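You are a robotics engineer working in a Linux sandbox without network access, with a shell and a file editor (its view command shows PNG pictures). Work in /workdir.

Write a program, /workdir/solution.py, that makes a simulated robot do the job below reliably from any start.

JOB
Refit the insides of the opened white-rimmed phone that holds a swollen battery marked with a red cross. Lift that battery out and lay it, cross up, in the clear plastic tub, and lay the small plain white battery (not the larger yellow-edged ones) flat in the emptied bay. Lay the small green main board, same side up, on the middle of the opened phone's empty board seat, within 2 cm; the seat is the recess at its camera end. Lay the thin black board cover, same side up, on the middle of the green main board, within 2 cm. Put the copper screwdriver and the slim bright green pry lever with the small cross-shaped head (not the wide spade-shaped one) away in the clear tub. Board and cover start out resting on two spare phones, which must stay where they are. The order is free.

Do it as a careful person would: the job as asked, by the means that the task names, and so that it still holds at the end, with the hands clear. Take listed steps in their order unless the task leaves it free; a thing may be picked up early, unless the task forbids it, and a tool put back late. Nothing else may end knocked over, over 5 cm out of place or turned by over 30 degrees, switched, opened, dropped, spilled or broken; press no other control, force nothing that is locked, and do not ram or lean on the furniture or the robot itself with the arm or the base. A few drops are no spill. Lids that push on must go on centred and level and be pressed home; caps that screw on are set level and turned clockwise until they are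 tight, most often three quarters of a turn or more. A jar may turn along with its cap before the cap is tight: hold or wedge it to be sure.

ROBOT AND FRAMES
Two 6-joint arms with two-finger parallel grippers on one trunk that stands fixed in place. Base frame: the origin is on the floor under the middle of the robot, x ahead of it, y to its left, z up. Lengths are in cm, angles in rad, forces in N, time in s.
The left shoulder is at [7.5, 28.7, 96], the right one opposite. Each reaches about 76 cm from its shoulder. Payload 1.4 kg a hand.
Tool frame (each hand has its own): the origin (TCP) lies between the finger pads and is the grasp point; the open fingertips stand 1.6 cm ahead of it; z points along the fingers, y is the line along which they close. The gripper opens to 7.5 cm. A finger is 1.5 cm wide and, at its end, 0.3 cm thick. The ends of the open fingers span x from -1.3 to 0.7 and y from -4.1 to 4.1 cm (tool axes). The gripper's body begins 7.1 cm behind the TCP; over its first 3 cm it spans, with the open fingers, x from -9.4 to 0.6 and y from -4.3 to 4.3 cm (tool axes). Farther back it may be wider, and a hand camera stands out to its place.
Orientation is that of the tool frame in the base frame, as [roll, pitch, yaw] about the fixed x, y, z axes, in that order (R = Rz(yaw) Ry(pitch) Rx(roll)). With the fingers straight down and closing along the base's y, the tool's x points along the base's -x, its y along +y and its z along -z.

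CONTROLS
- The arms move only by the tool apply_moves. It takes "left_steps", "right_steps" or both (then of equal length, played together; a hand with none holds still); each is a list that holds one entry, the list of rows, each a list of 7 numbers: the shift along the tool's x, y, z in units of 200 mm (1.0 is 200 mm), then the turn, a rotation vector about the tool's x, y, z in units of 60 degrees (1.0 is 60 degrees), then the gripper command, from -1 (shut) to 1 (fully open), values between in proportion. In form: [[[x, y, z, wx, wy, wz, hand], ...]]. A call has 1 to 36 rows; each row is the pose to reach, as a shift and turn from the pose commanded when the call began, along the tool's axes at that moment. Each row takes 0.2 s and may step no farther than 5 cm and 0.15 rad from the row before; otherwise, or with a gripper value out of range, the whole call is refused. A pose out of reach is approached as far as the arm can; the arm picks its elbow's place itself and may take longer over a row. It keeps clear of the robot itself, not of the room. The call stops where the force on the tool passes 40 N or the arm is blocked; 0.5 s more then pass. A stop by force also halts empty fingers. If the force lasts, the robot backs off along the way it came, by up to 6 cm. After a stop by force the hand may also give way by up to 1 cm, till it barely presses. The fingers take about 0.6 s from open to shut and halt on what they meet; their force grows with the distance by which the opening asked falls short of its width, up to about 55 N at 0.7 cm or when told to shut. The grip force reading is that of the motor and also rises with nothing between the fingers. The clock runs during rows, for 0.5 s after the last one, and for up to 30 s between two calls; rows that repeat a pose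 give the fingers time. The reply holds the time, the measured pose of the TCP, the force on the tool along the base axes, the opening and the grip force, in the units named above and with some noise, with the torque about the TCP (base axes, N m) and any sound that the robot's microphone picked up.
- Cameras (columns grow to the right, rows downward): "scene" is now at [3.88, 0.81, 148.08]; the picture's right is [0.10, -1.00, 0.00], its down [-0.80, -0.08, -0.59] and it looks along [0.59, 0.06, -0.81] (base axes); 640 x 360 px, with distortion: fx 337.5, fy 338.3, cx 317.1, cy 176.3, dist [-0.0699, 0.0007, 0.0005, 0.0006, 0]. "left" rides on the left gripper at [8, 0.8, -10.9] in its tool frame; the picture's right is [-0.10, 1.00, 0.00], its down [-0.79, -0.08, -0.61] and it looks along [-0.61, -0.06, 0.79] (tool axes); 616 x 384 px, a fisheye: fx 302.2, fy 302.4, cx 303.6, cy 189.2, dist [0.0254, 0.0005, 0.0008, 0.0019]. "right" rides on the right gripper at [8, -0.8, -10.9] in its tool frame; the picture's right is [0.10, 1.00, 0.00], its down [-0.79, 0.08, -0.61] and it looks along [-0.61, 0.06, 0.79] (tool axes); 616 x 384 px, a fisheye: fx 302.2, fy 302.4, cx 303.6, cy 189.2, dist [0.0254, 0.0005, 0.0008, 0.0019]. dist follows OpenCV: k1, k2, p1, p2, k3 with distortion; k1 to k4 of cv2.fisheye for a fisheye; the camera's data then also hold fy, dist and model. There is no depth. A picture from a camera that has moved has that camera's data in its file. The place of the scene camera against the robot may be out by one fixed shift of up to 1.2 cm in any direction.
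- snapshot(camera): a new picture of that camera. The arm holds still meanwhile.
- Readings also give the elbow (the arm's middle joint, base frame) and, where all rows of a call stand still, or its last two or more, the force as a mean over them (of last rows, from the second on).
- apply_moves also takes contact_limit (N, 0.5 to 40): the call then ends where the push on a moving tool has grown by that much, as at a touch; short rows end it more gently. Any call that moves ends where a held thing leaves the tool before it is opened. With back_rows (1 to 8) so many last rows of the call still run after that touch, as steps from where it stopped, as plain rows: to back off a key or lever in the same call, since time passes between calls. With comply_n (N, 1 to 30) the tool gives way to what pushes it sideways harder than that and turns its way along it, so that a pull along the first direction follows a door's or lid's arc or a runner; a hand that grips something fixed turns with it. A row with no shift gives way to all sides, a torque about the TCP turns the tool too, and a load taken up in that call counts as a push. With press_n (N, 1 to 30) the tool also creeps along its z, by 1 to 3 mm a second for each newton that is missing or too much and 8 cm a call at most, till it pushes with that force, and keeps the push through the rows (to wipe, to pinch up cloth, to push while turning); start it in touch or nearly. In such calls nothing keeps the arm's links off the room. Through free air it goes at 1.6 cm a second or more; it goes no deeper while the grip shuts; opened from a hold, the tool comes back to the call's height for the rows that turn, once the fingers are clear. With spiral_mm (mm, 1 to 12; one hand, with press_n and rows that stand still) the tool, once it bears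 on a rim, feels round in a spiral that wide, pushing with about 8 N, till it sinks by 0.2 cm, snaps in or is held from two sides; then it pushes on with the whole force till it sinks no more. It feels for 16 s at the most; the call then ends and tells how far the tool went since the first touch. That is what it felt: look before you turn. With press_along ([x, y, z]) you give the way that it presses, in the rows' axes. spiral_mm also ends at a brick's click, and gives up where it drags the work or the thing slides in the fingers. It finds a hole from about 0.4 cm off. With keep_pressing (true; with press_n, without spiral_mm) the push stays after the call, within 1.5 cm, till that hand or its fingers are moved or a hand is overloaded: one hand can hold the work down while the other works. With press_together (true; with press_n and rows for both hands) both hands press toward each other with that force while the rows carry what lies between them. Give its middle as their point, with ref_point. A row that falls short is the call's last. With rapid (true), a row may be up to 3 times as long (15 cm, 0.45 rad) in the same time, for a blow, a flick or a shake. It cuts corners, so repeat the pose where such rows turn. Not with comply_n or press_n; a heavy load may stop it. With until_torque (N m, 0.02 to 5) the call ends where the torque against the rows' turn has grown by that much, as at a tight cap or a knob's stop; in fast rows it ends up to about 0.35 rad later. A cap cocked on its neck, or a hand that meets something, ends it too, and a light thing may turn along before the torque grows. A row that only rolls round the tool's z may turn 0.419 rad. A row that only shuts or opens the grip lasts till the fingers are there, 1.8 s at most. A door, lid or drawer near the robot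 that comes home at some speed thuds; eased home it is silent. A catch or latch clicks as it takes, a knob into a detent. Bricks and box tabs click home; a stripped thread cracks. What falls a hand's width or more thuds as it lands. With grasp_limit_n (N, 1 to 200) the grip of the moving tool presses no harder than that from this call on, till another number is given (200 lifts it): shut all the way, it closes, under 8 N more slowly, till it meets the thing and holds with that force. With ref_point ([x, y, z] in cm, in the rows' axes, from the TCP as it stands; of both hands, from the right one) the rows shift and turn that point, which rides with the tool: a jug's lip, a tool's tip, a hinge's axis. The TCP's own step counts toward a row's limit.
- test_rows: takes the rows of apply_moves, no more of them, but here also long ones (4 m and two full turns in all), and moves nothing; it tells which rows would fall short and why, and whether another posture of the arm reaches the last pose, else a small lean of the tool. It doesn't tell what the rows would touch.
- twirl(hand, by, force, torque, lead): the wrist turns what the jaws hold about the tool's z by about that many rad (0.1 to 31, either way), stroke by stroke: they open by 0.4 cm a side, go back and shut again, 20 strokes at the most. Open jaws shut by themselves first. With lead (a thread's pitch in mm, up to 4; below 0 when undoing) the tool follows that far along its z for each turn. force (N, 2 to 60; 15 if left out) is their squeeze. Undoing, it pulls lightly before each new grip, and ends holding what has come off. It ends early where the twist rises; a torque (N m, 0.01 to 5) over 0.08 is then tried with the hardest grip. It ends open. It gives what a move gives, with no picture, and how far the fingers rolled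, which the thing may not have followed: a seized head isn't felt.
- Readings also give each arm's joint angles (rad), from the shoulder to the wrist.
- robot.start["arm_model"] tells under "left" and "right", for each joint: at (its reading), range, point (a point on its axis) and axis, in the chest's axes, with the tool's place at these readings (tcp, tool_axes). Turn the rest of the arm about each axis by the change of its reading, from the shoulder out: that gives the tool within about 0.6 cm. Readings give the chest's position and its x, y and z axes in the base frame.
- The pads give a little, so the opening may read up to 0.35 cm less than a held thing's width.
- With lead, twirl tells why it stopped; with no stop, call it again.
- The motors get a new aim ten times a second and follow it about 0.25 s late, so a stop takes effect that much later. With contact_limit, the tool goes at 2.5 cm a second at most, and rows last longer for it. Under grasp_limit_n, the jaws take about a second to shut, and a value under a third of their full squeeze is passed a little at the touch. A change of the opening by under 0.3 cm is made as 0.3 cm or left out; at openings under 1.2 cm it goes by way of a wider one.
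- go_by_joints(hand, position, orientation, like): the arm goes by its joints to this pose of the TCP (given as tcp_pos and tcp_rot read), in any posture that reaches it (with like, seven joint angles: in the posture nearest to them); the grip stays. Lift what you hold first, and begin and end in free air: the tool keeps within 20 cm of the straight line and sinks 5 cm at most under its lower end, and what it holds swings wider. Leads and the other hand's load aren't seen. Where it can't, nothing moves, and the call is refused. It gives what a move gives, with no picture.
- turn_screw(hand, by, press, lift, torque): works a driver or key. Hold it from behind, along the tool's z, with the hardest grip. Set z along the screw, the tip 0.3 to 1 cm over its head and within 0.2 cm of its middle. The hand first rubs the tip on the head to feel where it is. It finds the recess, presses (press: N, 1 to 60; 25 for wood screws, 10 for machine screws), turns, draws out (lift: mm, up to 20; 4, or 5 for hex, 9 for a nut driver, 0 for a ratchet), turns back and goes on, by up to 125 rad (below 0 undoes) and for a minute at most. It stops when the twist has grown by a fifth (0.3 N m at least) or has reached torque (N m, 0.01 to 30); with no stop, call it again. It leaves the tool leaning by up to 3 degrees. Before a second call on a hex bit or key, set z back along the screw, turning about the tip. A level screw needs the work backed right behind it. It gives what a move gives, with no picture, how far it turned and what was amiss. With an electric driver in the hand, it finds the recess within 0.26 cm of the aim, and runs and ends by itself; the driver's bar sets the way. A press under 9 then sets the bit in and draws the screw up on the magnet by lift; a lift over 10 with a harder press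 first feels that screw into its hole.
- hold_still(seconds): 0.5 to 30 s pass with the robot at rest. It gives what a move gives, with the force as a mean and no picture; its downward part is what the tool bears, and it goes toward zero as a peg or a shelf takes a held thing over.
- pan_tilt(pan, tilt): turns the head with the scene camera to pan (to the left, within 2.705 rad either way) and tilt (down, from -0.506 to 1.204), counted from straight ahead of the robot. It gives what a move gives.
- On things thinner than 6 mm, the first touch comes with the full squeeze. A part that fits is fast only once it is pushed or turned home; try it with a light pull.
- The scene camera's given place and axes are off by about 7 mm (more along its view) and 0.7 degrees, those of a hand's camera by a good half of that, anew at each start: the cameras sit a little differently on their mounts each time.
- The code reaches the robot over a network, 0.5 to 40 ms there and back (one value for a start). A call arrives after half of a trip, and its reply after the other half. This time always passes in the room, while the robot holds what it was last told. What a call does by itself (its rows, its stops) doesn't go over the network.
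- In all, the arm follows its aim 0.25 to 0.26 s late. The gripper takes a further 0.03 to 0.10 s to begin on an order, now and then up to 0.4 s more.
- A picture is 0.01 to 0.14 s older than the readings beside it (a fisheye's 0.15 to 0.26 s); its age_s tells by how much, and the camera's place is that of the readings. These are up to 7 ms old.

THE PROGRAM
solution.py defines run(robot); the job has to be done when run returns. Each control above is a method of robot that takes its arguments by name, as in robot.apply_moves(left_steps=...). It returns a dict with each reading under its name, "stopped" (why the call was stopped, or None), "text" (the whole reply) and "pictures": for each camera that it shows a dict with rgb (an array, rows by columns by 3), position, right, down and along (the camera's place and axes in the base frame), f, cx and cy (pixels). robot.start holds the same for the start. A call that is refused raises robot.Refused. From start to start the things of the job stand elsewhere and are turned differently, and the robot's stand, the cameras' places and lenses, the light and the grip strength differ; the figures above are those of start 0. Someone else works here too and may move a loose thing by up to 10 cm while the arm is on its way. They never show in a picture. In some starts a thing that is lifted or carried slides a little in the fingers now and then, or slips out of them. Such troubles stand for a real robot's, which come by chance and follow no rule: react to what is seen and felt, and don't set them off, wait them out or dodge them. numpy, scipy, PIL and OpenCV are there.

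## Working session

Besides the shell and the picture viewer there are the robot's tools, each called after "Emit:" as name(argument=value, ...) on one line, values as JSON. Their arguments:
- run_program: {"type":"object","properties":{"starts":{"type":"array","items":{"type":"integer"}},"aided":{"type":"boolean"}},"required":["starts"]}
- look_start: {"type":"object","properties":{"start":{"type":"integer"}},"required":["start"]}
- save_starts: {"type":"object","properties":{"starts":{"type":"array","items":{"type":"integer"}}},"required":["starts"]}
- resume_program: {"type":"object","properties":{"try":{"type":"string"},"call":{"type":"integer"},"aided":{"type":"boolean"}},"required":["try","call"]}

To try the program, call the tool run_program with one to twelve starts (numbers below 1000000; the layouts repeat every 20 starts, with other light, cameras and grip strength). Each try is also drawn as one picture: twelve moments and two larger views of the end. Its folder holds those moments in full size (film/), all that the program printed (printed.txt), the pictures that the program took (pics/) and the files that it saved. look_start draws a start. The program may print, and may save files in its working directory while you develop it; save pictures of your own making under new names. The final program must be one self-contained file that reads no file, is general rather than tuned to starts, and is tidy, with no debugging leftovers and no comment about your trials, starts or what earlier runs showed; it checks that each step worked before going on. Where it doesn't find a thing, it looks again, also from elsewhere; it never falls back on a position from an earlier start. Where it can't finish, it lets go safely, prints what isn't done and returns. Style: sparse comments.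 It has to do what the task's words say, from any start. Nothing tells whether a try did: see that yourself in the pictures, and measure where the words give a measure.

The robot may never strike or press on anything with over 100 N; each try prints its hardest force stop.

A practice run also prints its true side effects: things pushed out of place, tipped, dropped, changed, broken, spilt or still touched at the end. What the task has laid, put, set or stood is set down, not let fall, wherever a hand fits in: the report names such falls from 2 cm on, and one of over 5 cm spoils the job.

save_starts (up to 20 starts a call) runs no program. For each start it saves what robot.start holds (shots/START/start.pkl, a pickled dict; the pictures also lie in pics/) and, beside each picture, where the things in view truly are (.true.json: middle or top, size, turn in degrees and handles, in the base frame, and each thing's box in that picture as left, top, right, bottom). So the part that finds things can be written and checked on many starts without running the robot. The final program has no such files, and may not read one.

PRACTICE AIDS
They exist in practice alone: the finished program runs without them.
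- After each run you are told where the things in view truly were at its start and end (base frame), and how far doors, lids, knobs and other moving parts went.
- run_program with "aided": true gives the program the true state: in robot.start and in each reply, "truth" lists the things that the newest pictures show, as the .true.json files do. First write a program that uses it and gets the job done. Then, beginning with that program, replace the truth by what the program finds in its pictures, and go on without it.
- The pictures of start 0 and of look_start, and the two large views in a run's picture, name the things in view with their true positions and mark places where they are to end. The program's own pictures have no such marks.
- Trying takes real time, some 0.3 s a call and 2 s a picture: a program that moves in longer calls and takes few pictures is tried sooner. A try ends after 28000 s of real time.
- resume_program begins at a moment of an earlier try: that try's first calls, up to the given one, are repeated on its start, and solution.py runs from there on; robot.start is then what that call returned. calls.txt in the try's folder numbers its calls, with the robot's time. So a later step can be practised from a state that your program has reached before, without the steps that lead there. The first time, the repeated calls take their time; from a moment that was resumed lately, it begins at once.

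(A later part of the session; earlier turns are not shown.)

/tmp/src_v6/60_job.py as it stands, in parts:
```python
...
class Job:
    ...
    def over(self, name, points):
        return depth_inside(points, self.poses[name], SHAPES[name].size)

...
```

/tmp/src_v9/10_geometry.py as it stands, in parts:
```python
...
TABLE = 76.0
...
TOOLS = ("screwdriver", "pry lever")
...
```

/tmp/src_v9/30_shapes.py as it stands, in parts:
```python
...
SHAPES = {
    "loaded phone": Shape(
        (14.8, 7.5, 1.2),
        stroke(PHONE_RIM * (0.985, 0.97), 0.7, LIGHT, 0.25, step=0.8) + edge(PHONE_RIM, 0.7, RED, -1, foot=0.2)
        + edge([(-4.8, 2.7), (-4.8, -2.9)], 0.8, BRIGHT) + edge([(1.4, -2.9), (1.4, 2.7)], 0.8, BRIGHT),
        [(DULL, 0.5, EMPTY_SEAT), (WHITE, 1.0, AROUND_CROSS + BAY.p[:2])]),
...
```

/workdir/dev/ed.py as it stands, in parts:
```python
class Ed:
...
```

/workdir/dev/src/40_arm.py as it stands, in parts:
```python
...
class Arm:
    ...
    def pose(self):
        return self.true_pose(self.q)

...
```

View /tmp/a.png

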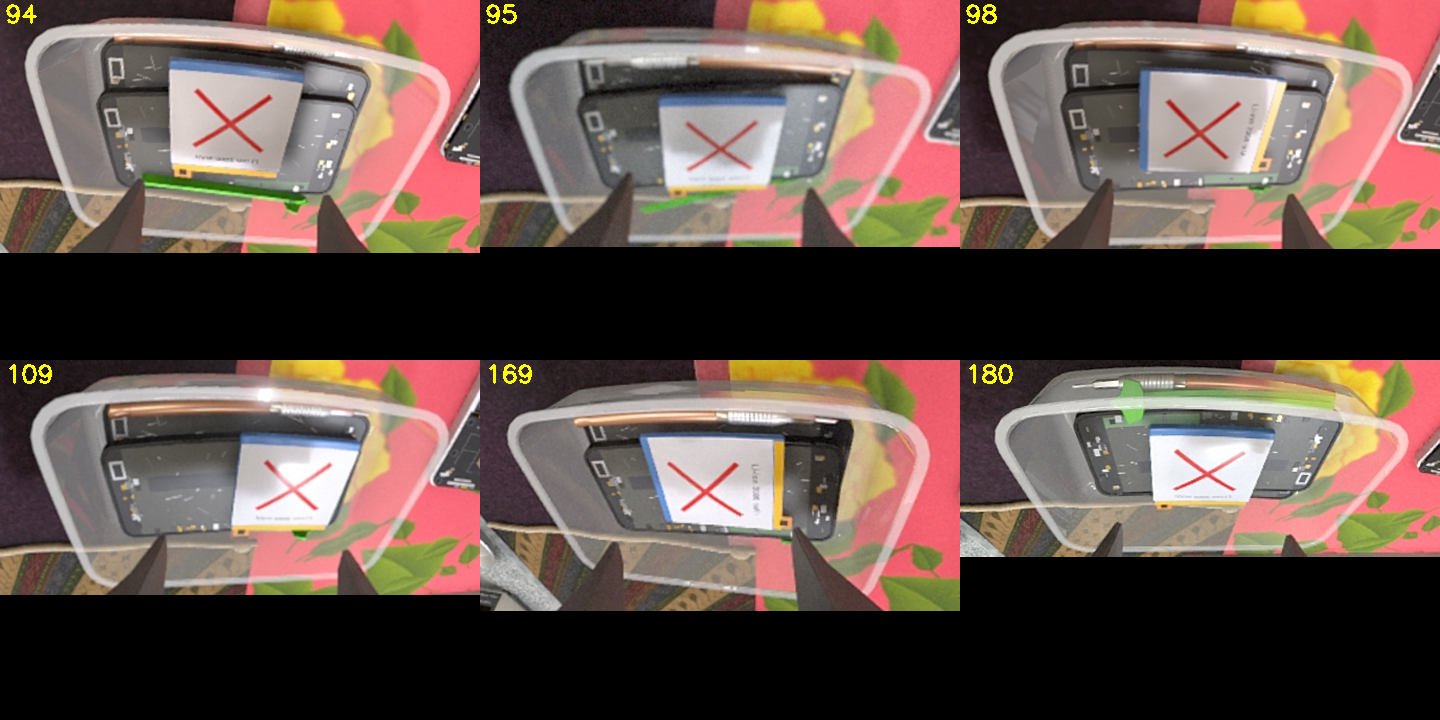

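```bash
cd /workdir/dev; grep -n "TUB_FLARE *[,=]" src/*.py | head -3; grep -c "may lean against" src/60_job.py; python - <<'E'
from ed import Ed
e=Ed('60')
if 'may lean against' not in e.s:
    e('''        inside = self.over("tub", SHAPES''','''        if name in TOOLS and name not in self.bench.dropped and pose.p[2] > TABLE + 1.2:
            # A tool that was let go below the rim may lean against the wall.
            return self.over("tub", pose.p) > 0.3
        inside = self.over("tub", SHAPES''')
E
sh build.sh final; python lint.py; cat src/20_view.py; sed -n 1,187p src/30_shapes.py; sed -n 343,385p src/30_shapes.py
```

```text
src/30_shapes.py:120:TUB_FLARE = 1.1
0
 1739 10598 85386 ../solution.py
# ---------------------------------------------------------------- pictures

def blur(image, sigma):
    return cv2.GaussianBlur(image, (0, 0), sigma)


def sample(image, pixels, how=cv2.INTER_LINEAR):
    if pixels.ndim == 2:
        return sample(image, pixels[None], how)[0]
    return cv2.remap(image, pixels.astype(np.float32), None, how, borderMode=cv2.BORDER_REPLICATE)


class View:
    """A picture with its lens, the pose of its camera and the pixels that nothing hides."""

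    def __init__(self, picture):
        self.rgb = np.asarray(picture["rgb"], np.float32)
        self.given = self.pose = Frame(picture["position"], squared([picture[k] for k in ("right", "down", "along")]))
        self.focal = np.array([picture["f"], picture.get("fy", picture["f"])])
        self.centre = np.array([picture["cx"], picture["cy"]])
        self.dist = np.asarray(picture.get("dist", np.zeros(5)), float)
        self.fisheye = picture.get("model") == "fisheye"
        rows, cols = self.rgb.shape[:2]
        self.clear = np.zeros((rows, cols), np.uint8)
        self.clear[3:-3, 3:-3] = 1
        if self.fisheye:
            v, u = np.mgrid[:rows, :cols]
            self.clear[np.hypot(u - cols / 2, v - rows / 2) > 0.545 * cols] = 0

    def project(self, points, pose=None):
        pose = pose or self.pose
        x, y, z = np.moveaxis((points - pose.p) @ pose.R, -1, 0)
        z, k = np.maximum(z, 1e-3), self.dist
        if self.fisheye:
            r = np.hypot(x, y) + 1e-9
            t = np.arctan2(r, z)
            s = t * t
            gain = t * (1 + s * (k[0] + s * (k[1] + s * (k[2] + s * k[3])))) / r
            x, y = x * gain, y * gain
        else:
            x, y = x / z, y / z
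            s = np.minimum(x * x + y * y, 3.0)
            gain = 1 + s * (k[0] + s * (k[1] + s * k[4]))
            x, y = (x * gain + 2 * k[2] * x * y + k[3] * (s + 2 * x * x),
                    y * gain + 2 * k[3] * x * y + k[2] * (s + 2 * y * y))
        return np.stack([x, y], -1) * self.focal + self.centre

    def shows(self, pixels):
        return sample(self.clear, pixels, cv2.INTER_NEAREST) > 0

    def outline(self, points, pose=None):
        pixels = np.clip(self.project(points, pose), -2000, 2000)
        return cv2.convexHull(np.round(pixels).astype(np.int32))

    def without(self, solids, margin, pose=None):
        """The same view with what lies behind these convex solids counted as hidden."""
        view = copy(self)
        view.clear = self.clear.copy()
        for points in solids:
            outline = self.outline(points, pose)
            cv2.fillConvexPoly(view.clear, outline, 0)
            cv2.polylines(view.clear, [outline], True, 0, 2 * margin + 1)
        return view


def plane_grid(low, high, cell, z):
    x, y = np.meshgrid(np.arange(low[0], high[0], cell), np.arange(low[1], high[1], cell), indexing="ij")
    return np.stack([x, y, np.full_like(x, z)], -1)


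def ground_shift(points, camera, slope):
    """How a small camera motion moves what it sees on the table, measured along slope."""
    ray = points - camera.p
    pull = np.c_[slope, -(slope * ray[:, :2]).sum(1) / ray[:, 2]]
    return np.c_[pull, np.cross(ray, pull)]


class Cloth:
    """Finds the true pose of a hand camera by matching the table's pattern with the scene picture."""

    # Doubt that is added where a picture does not fit near the expected pose.
    JOLT = np.diag([1, 1, 1, 0.04, 0.04, 0.04]) ** 2

    def __init__(self, view, middle):
        self.view, self.middle = view, middle
        self.low, self.high = middle[:2] + (-12.5, -50), middle[:2] + (21, 52)

    @staticmethod
    def colours(view, pose, grid, cell):
        pixels = view.project(grid, pose)
        spread = 0.35 * cell * view.focal[0] / (pose.p[2] - TABLE) / 1.6
        return sample(blur(view.rgb, max(spread, 0.3)), pixels), view.shows(pixels)

    @staticmethod
    def pattern(rgb, mask, soft):
        """Band-passed hue, which shadows hardly change."""
        weight = mask.astype(np.float32)[..., None]

        def smooth(image, sigma):
            return blur(image * weight, sigma) / (blur(weight, sigma)[..., None] + 1e-4)

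        r, g, b = cv2.split(smooth(rgb, soft))
        total = r + g + b + 40
        hue = cv2.merge([(r - g) / total, (g - b) / total, 30 / total])
        return hue - smooth(hue, 4.0)

    def window(self, pose, cell):
        reach = min(2.3 * (pose.p[2] - TABLE) + 6, 45)
        low, high = np.maximum(self.low, pose.p[:2] - reach), np.minimum(self.high, pose.p[:2] + reach)
        grid = plane_grid(low, np.maximum(high, low + 10), cell, TABLE)
        return grid, norm(grid[..., :2] - pose.p[:2]) < reach

    def rough_shift(self, view, pose, reach):
        cell = 0.4
        grid, near = self.window(pose, cell)
        patterns = []
        for source, camera in ((view, pose), (self.view, self.view.pose)):
            rgb, mask = self.colours(source, camera, grid, cell)
            patterns.append(np.tanh(self.pattern(rgb, mask & near, 1.2) * 10) * (mask & near)[..., None])
        n = int(reach / cell)
        score = cv2.matchTemplate(np.pad(patterns[1], ((n, n), (n, n), (0, 0))), patterns[0], cv2.TM_CCORR)
        return pose.shifted(np.r_[(np.array(np.unravel_index(score.argmax(), score.shape)) - n) * cell, 0])

    def equations(self, view, pose, cell):
        """Normal equations in the steps of the hand and scene cameras, and how alike the two pictures are."""
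        grid, near = self.window(pose, cell)
        seen, mask = self.colours(view, pose, grid, cell)
        known, known_mask = self.colours(self.view, self.view.pose, grid, cell)
        mask &= known_mask & near
        seen, known = self.pattern(seen, mask, np.hypot(1.1, 0.17 / cell)), self.pattern(known, mask, 1.1)
        inner = cv2.erode(mask.astype(np.uint8), np.ones((3, 3))) > 0
        power = [blur((a * b).sum(-1) * inner, 4.0) + 1e-6 for a, b in ((seen, seen), (known, known), (seen, known))]
        alike = power[2] / np.sqrt(power[0] * power[1])
        seen = seen * np.clip(np.sqrt(power[1] / power[0]), 0.6, 1.6)[..., None]
        slope = np.stack(np.gradient((seen + known) / (2 * cell), axis=(0, 1)), -1)
        i, j, c = np.nonzero(inner[..., None] & (norm(slope) * cell > 0.012))
        if len(i) < 30:
            return np.zeros((12, 12)), np.zeros(12), 0.0
        error, slope, points = (seen - known)[i, j, c], slope[i, j, c], grid[i, j]
        noise = max(1.5 * np.median(abs(error)), 0.008)
        footprint = norm(points - pose.p) ** 2 / (pose.p[2] - TABLE) / view.focal[0]
        weight = np.clip(alike[i, j], 0.1, 1) ** 2 / (1 + (error / (2.5 * noise)) ** 2)
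        weight /= 25 * noise ** 2 * (1 + (footprint / 0.3) ** 2)
        J = np.c_[ground_shift(points, pose, slope), -ground_shift(points, self.view.pose, slope)]
        return (J.T * weight) @ J, (J.T * weight) @ error, float(np.median(alike[i, j]))

    def locate(self, view, solids, guess, doubt):
        """Sets the view's pose and what is known of it, starting from a guess with covariance doubt."""
        view.pose, view.certainty, view.jolt, view.alike = guess, np.zeros((6, 6)), 0.0, 0.0
        for reach, jolt, enough in ((0, 0.0, 0.85), (0, self.JOLT, 0.92), (6.0, self.JOLT, 0.92)):
            prior = np.linalg.inv(doubt + jolt)
            pose = self.rough_shift(view, guess, reach) if reach else guess
            for cell, rounds in ((0.6, 6), (0.33, 5), (0.18, 4)):
                bare = view.without(solids, 3, pose)
                for _ in range(rounds):
                    H, b, alike = self.equations(bare, pose, cell)
                    step = np.linalg.solve(H[:6, :6] + prior, b[:6] + prior @ pose.step_to(guess))
                    pose = pose.nudged(step)
                    if norm(step[:3]) < 0.08 * cell:
                        break
            if alike > max(view.alike + 0.02, enough):
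                view.pose, view.certainty, view.jolt, view.alike = pose, H[:6, :6], jolt, alike
            if view.alike > 0.95:
                break

    def level(self, views, solids):
        """Corrects the tilt of the scene camera so that all pictures agree on a flat table."""
        middle = Frame(np.r_[(self.low + self.high) / 2, TABLE])
        for _ in range(3):
            scene = self.view.pose
            swing = np.array([np.r_[np.cross(axis, scene.p - middle.p), axis] for axis in np.eye(3)[:2]]).T
            A, parts = np.eye(2) / 0.01 ** 2, []
            rhs = A @ scene.step_to(self.view.given)[3:5]
            for view in views:
                H, b, _ = self.equations(view.without(solids, 3), view.pose, 0.18)
                own, link = np.linalg.inv(H[:6, :6] + np.diag([1, 1, 1, 400, 400, 400])), H[:6, 6:] @ swing
                A += swing.T @ H[6:, 6:] @ swing - link.T @ own @ link
                rhs += swing.T @ b[6:] - link.T @ own @ b[:6]
                parts.append((own @ b[:6], own @ link))
            tilt = np.linalg.solve(A, rhs)
            self.view.pose = scene.nudged(swing @ tilt)
            for view, (free, tied) in zip(views, parts):
                view.pose = view.pose.nudged(free - tied @ tilt)

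    def rescale(self, factor, centre):
        scene = self.view.pose
        self.view.pose = Frame(centre + factor * (scene.p - centre), scene.R)


# ---------------------------------------------------------------- recognising things

LIGHT, RED, YELLOW, BRIGHT, COPPERY = range(5)
CHANNELS = np.array([[0, 0.4, 0.6], [1, -1, 0], [0, 1, -1], [0.6, 0.3, 0.1]], np.float32)
WHITE, GREY, STEEL, GREEN, NO_GREEN, NO_RED, COPPER, NO_COPPER, DULL = range(9)


def ramp(x, low, high):
    return np.clip((x - low) / (high - low), 0, 1)


def copper(rgb):
    r, g, b = np.moveaxis(rgb, -1, 0)
    warmth = (g - b) / (abs(r - b) + 8)
    return ramp(warmth, 0.03, 0.22) * ramp(warmth, 0.64, 0.46) * ramp((r - b) / (r + 20), 0.12, 0.35)


def colour_classes(rgb):
    """How well each pixel fits each of the colours, from -1 to 1."""
    r, g, b = np.moveaxis(rgb, -1, 0)
    top, low = np.maximum(np.maximum(r, g), b), np.minimum(np.minimum(r, g), b)
    saturation, coppery = (top - low) / (top + 20), copper(rgb)
    green = ramp((g - np.maximum(r, b)) / (g + 20), 0.1, 0.28)
    return 2 * np.stack([
        ramp(saturation, 0.34, 0.2) * ramp(low, 45, 80),
        ramp(saturation, 0.4, 0.24) * ramp(top, 20, 45),
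        ramp((top - low) / (top + 100), 0.32, 0.21) * ramp(low, 25, 45),
        green, 1 - green,
        ramp((r - g) / (r + 20), 0.4, 0.2),
        coppery, 1 - coppery,
        ramp((np.maximum(r, g) - b) / (top + 30), 0.4, 0.22)], -1) - 1


def box(x0, x1, y0, y1):
    return [(x0, y0), (x1, y0), (x1, y1), (x0, y1), (x0, y0)]


def ring(x, y, radius, corners=8):
    turns = np.linspace(0, 2 * np.pi, corners + 1)
    return list(zip(x + radius * np.cos(turns), y + radius * np.sin(turns)))


def rounded(length, width, radius):
    path = [(sx * (length / 2 - radius) + radius * np.cos(a), sy * (width / 2 - radius) + radius * np.sin(a))
            for k, (sx, sy) in enumerate(((1, 1), (-1, 1), (-1, -1), (1, -1)))
            for a in (k + np.linspace(0, 1, 4)) * np.pi / 2]
    return path + path[:1]


def edge(path, z, channel, sign=1, foot=None, step=0.4, half=0.0):
    """Points of an edge whose channel is higher (sign 1) or lower on the path's left.

    Where the camera sees the wall under the edge, the edge shows at the height foot.
    """
    rows = []
    for a, b in zip(np.array(path[:-1], float), np.array(path[1:], float)):
        count = max(1, round(norm(b - a) / step))
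        out = np.array([b[1] - a[1], a[0] - b[0]]) / norm(b - a)
        for t in (np.arange(count) + 0.5) / count:
            rows.append([*(a + t * (b - a)), z, z if foot is None else foot, *out, channel, sign, half])
    return rows


def stroke(path, z, channel, width, sign=1, step=0.5):
    return [row for way in (path, path[::-1]) for row in edge(way, z, channel, sign, None, step, width / 2)]


def lattice(xs, ys):
    return [(x, y) for x in xs for y in ys]


class Shape:
    """The look of a thing, with the origin in the middle of its underside.

    Patches are (colour, height, points). The edges in the telltale channels have to show, however few they are.
    """

    def __init__(self, size, edges, patches=(), period=2 * np.pi, slack=0.1, telltale=()):
        self.size, self.period, self.slack, self.telltale = np.array(size), period, slack, telltale
        spots = [(x, y, z, colour, k) for k, (colour, z, points) in enumerate(patches) for x, y in points]
        edges, spots = np.array(edges), np.reshape(spots, (-1, 5))
        self.points, self.foot, self.half = edges[:, :3], edges[:, 3], edges[:, 8]
        self.out = np.c_[edges[:, 4:6], np.zeros(len(edges))]
        self.channel, self.sign = edges[:, 6].astype(int), edges[:, 7]
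        self.spots, (self.colour, self.patch) = spots[:, :3], spots[:, 3:].T.astype(int)

    def edges(self, pose, camera, finest):
        """Edge points and their outward directions; thin strokes are widened to finest."""
        points, out = pose(self.points), self.out @ pose.R.T
        wall = ((camera.p - points) * out).sum(1) > 0
        points += np.outer(wall * (self.foot - self.points[:, 2]), pose.R[:, 2])
        return points + out * np.where(self.half > 0, np.maximum(self.half, finest), 0)[:, None], out

    def solid(self, pose, margin=0.0):
        x, y = self.size[:2] / 2 + margin
        return pose([(a, b, z) for a in (-x, x) for b in (-y, y) for z in (0, self.size[2])])


def battery_edges(top, white_from):
    y, band = 2.89, 2.77
    return (edge([(band, -1.8), (band, y), (white_from, y)], top, LIGHT)
            + edge([(white_from, -y), (band, -y)], top, LIGHT)
            + stroke([(band + 0.21, -1.8), (band + 0.21, y)], top, YELLOW, 0.42, step=0.6))


AROUND_CROSS = [(-2.2, 0), (1.2, 0), (-0.4, 1.7), (-0.4, -1.7)] + lattice((-1.2, 0.4, 2.0), (-2.4, 2.4))
MARGINS = ([lattice(np.linspace(-2.6, 2.2, 6), [y]) for y in (-2.65, -2.4, -2.15, 2.15, 2.4, 2.65)]
           + [lattice([-2.95], np.linspace(-2.2, 2.2, 6))])
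SHIELDS = [(-2.19, 0.31, -1.94, 0.27), (0.63, 2.55, -2.05, -0.25), (-0.17, 1.64, 0.69, 2.07)]
LEVER_SIDE = [(4.9, 0), (4.4, 0.4), (4.15, 1.0), (3.5, 0.85), (3.3, 0.35), (-4.9, 0.35)]

PHONE_RIM = np.roll(rounded(14.8, 7.5, 1.05)[:-1], 8, axis=0)
EMPTY_SEAT = lattice((2.6, 3.8, 5, 6.2), (-2, 0, 2))
BAY = Frame((-1.87, -0.12, 0.35))
BAY_PLAY = 0.27
SEAT = Frame((4.54, 0, 0.32))
TUB_RIM = rounded(17.0, 12.0, 1.9)
TUB_FILL = 1.7
# How far the tub's rim stands out over its foot.
TUB_FLARE = 1.1

SHAPES = {
    "loaded phone": Shape(
        (14.8, 7.5, 1.2),
        stroke(PHONE_RIM * (0.985, 0.97), 0.7, LIGHT, 0.25, step=0.8) + edge(PHONE_RIM, 0.7, RED, -1, foot=0.2)
        + edge([(-4.8, 2.7), (-4.8, -2.9)], 0.8, BRIGHT) + edge([(1.4, -2.9), (1.4, 2.7)], 0.8, BRIGHT),
        [(DULL, 0.5, EMPTY_SEAT), (WHITE, 1.0, AROUND_CROSS + BAY.p[:2])]),
    "phone": Shape(
        (14.8, 7.5, 0.75),
        edge(PHONE_RIM, 0.72, LIGHT, foot=0.15, step=0.5)
        + edge(box(-6.86, -5.76, 0.72, 2.24), 0.68, LIGHT, step=0.3)
        + edge([(-5.3, 3.5), (-5.3, 3.07), (-0.5, 3.07)], 0.72, LIGHT, step=0.3)
        + [row for y in (-3.05, -0.2, 3.05) for row in edge(ring(-6.47, y, 0.19, 6), 0.72, LIGHT)]
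        + [row for x, y in lattice((2.05, 4.35, 6.62), (-3.05, 3.05))
           for row in edge(ring(x, y, 0.3, 6), 0.58, BRIGHT)],
        [(DULL, 0.7, lattice((-6.5, -3, 0, 3, 6), (-2.2, 0, 2.2)))]),
    "tub": Shape((17.4, 12.4, 4.0), stroke(TUB_RIM, 3.95, LIGHT, 0.5, step=0.8), period=np.pi, slack=0.17),
    "spare phone": Shape(
        (11.5, 6.0, 1.0), edge(rounded(11.4, 6.0, 0.7), 1.0, RED, -1, foot=0.5, step=0.5),
        [(DULL, 1.0, lattice((-5, -3, -1, 1, 3, 5), (-2.3, 0, 2.3)))], period=np.pi),
    "swollen battery": Shape(
        (6.5, 5.8, 0.8),
        battery_edges(0.44, -2.8) + edge([(-2.8, 2.9), (-2.8, -2.9)], 0.44, RED)
        + stroke([(-2.05, -1.65), (1.25, 1.65)], 0.8, RED, 0.25, step=0.3)
        + stroke([(-2.05, 1.65), (1.25, -1.65)], 0.8, RED, 0.25, step=0.3),
        [(WHITE, 0.7, AROUND_CROSS)]),
    "white battery": Shape(
        (6.5, 5.8, 0.4),
        battery_edges(0.4, -3.21) + edge([(-3.21, 2.9), (-3.21, -2.9)], 0.4, LIGHT)
        + edge(box(3.13, 3.5, -2.45, -2.08), 0.42, BRIGHT, -1, step=0.12),
        [(WHITE, 0.4, points) for points in [AROUND_CROSS] + MARGINS]
        + [(NO_RED, 0.4, [point]) for point in ring(-0.4, 0, 1.0, 24)]
        + [(NO_GREEN, 0.4, lattice([2.98], (-1.5, -0.2, 1.1, 2.4)))], telltale=(YELLOW, BRIGHT)),
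    "main board": Shape(
        (5.4, 5.0, 0.2),
        edge(box(-2.7, 2.7, -2.5, 2.5), 0.1, RED, -1, foot=0.0, step=0.6)
        + [row for shield in SHIELDS for row in edge(box(*shield), 0.19, BRIGHT, foot=0.12, step=0.3)],
        [(GREY, 0.2, [((x0 + x1) / 2 + a, (y0 + y1) / 2 + b) for x0, x1, y0, y1 in SHIELDS
                      for a, b in lattice((-0.5, 0, 0.5), (-0.35, 0.35))]),
         (DULL, 0.1, lattice((-2.2, 0, 2.2), (-2, 0, 2)))]),
    "board cover": Shape(
        (5.4, 6.9, 0.15),
        edge(ring(0, 0, 0.88, 6), 0.13, LIGHT, step=0.22)
        + edge([(2.4, 3.45), (-2.4, 3.45)], 0.1, LIGHT, -1, foot=0.0, step=0.6)
        + edge([(-2.4, -3.45), (2.4, -3.45)], 0.1, LIGHT, -1, foot=0.0, step=0.6)
        + stroke([(-1.55, -1.18), (1.28, -1.18), (1.28, 1.18), (-1.55, 1.18)], 0.12, LIGHT, 0.08, step=1.0)
        + stroke([(0.4, 2.6), (-1.55, 2.6), (-1.55, -2.6), (0.7, -2.6)], 0.12, LIGHT, 0.08, step=1.0)
        + stroke([(2.2, -1.7), (2.2, -0.3)], 0.15, LIGHT, 0.58, step=0.35)
        + edge(box(-2.47, -2.13, 0.9, 1.3), 0.15, LIGHT, step=0.2)
        + edge(box(0.55, 1.27, 1.95, 2.36), 0.15, LIGHT, step=0.3)
        + edge(ring(1.92, 1.78, 0.46), 0.15, LIGHT),
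        [(DULL, 0.1, lattice((-2, -0.7, 0.7, 2), (-3, -1.6, 1.6, 3)))]),
    "screwdriver": Shape(
        (11.5, 0.75, 0.75),
        stroke([(-5.6, 0), (1.0, 0)], 0.33, COPPERY, 0.8, step=0.35)
        + stroke([(1.5, 0), (3.3, 0)], 0.3, LIGHT, 0.52) + stroke([(3.9, 0), (5.3, 0)], 0.25, LIGHT, 0.27)
        + edge([(-5.75, 0.3), (-5.75, -0.3)], 0.45, COPPERY, step=0.12)
        + edge([(1.2, -0.25), (1.2, 0.25)], 0.5, COPPERY, step=0.1),
        [(COPPER, 0.4, lattice(np.linspace(-5.4, 0.7, 16), (-0.18, 0.18))),
         (NO_COPPER, 0.4, lattice(np.linspace(-5.4, 0.7, 6), (-0.75, 0.75)) + lattice((-7.5, -7, -6.5), (-0.1, 0.1))),
         (STEEL, 0.3, lattice(np.linspace(1.6, 4.2, 12), [0]))], slack=0.2, telltale=(LIGHT,)),
    "pry lever": Shape(
        (9.8, 1.9, 0.5),
        edge(LEVER_SIDE + [(x, -y) for x, y in LEVER_SIDE[::-1]], 0.3, RED, -1, foot=0.05),
        [(GREEN, 0.3, lattice(np.linspace(-4.5, 4.4, 20), [0]) + lattice((3.7, 4.0), (-0.55, 0.55)))]),
}
TUB_WALL = np.vstack([SHAPES["tub"].points - UP * depth for depth in np.arange(0, 4, 0.75)])


def finger_edges(gap):
    points, ways = [], []
    for sign in (1, -1):
        corners = (FINGER_OUTLINE + (0, gap / 2, 0)) * (1, sign, 1)
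        for a, b, count in zip(corners, corners[1:], (3, 6, 8, 2, 5, 6, 5)):
            points += [a + (k + 0.8) / (count + 0.6) * (b - a) for k in range(count)]
            ways += [sign * (b - a)] * count
    return np.array(points), np.array(ways)


def fit_mount(views, given):
    """The pose of a hand camera in its tool frame, from the outline of the fingers."""
    mount, prior = given, stiffness(given, (0.3, 0.3, 0.6, 0.005, 0.005, 0.005))
    for reach in (20, 14, 10, 6, 4, 2, 2):
        rows = []
        for view in views:
            points, ways = finger_edges(view.gap)
            pixels = view.project(points, mount)
            along = view.project(points + 0.01 * ways, mount) - pixels
            across = along[:, ::-1] * (-1, 1) / norm(along)[:, None]
            found = edge_offsets(view, pixels, across, np.full(len(points), BRIGHT), -np.ones(len(points)), reach)
            rows.append(np.column_stack([*found, -pixel_rates(view, mount, points, across, mount.p)]))
        rows, step = np.vstack(rows), np.zeros(6)
        offset, strength, J = rows[:, 0], rows[:, 1], rows[:, 2:]
        for scale in (reach, 0.5 * reach, 0.25 * reach):
            weight = 8 * strength ** 2 / (1 + ((offset - J @ step) / scale) ** 2)
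            step = np.linalg.solve((J.T * weight) @ J + prior, (J.T * weight) @ offset + prior @ mount.step_to(given))
        mount = mount.nudged(step)
    return mount


def gripper_solids(gap):
    """The fingers and the gripper's body as convex solids in the tool frame."""
    finger = np.array([(0.6, 0, 1.6), (0.6, 0.3, 1.6), (-0.8, 0, 1.6), (0.6, 2.7, -5), (0.6, 3, -7.2),
                       (0.6, 0, -7.2), (-8, 0, -6)]) + (0, gap / 2, 0)
    body = [(x, y, z) for x in (0.6, -8) for y in (-7, -3, 0, 3, 7) for z in (-5.9, -11)]
    return [finger, finger * (1, -1, 1), np.array(body)]
```

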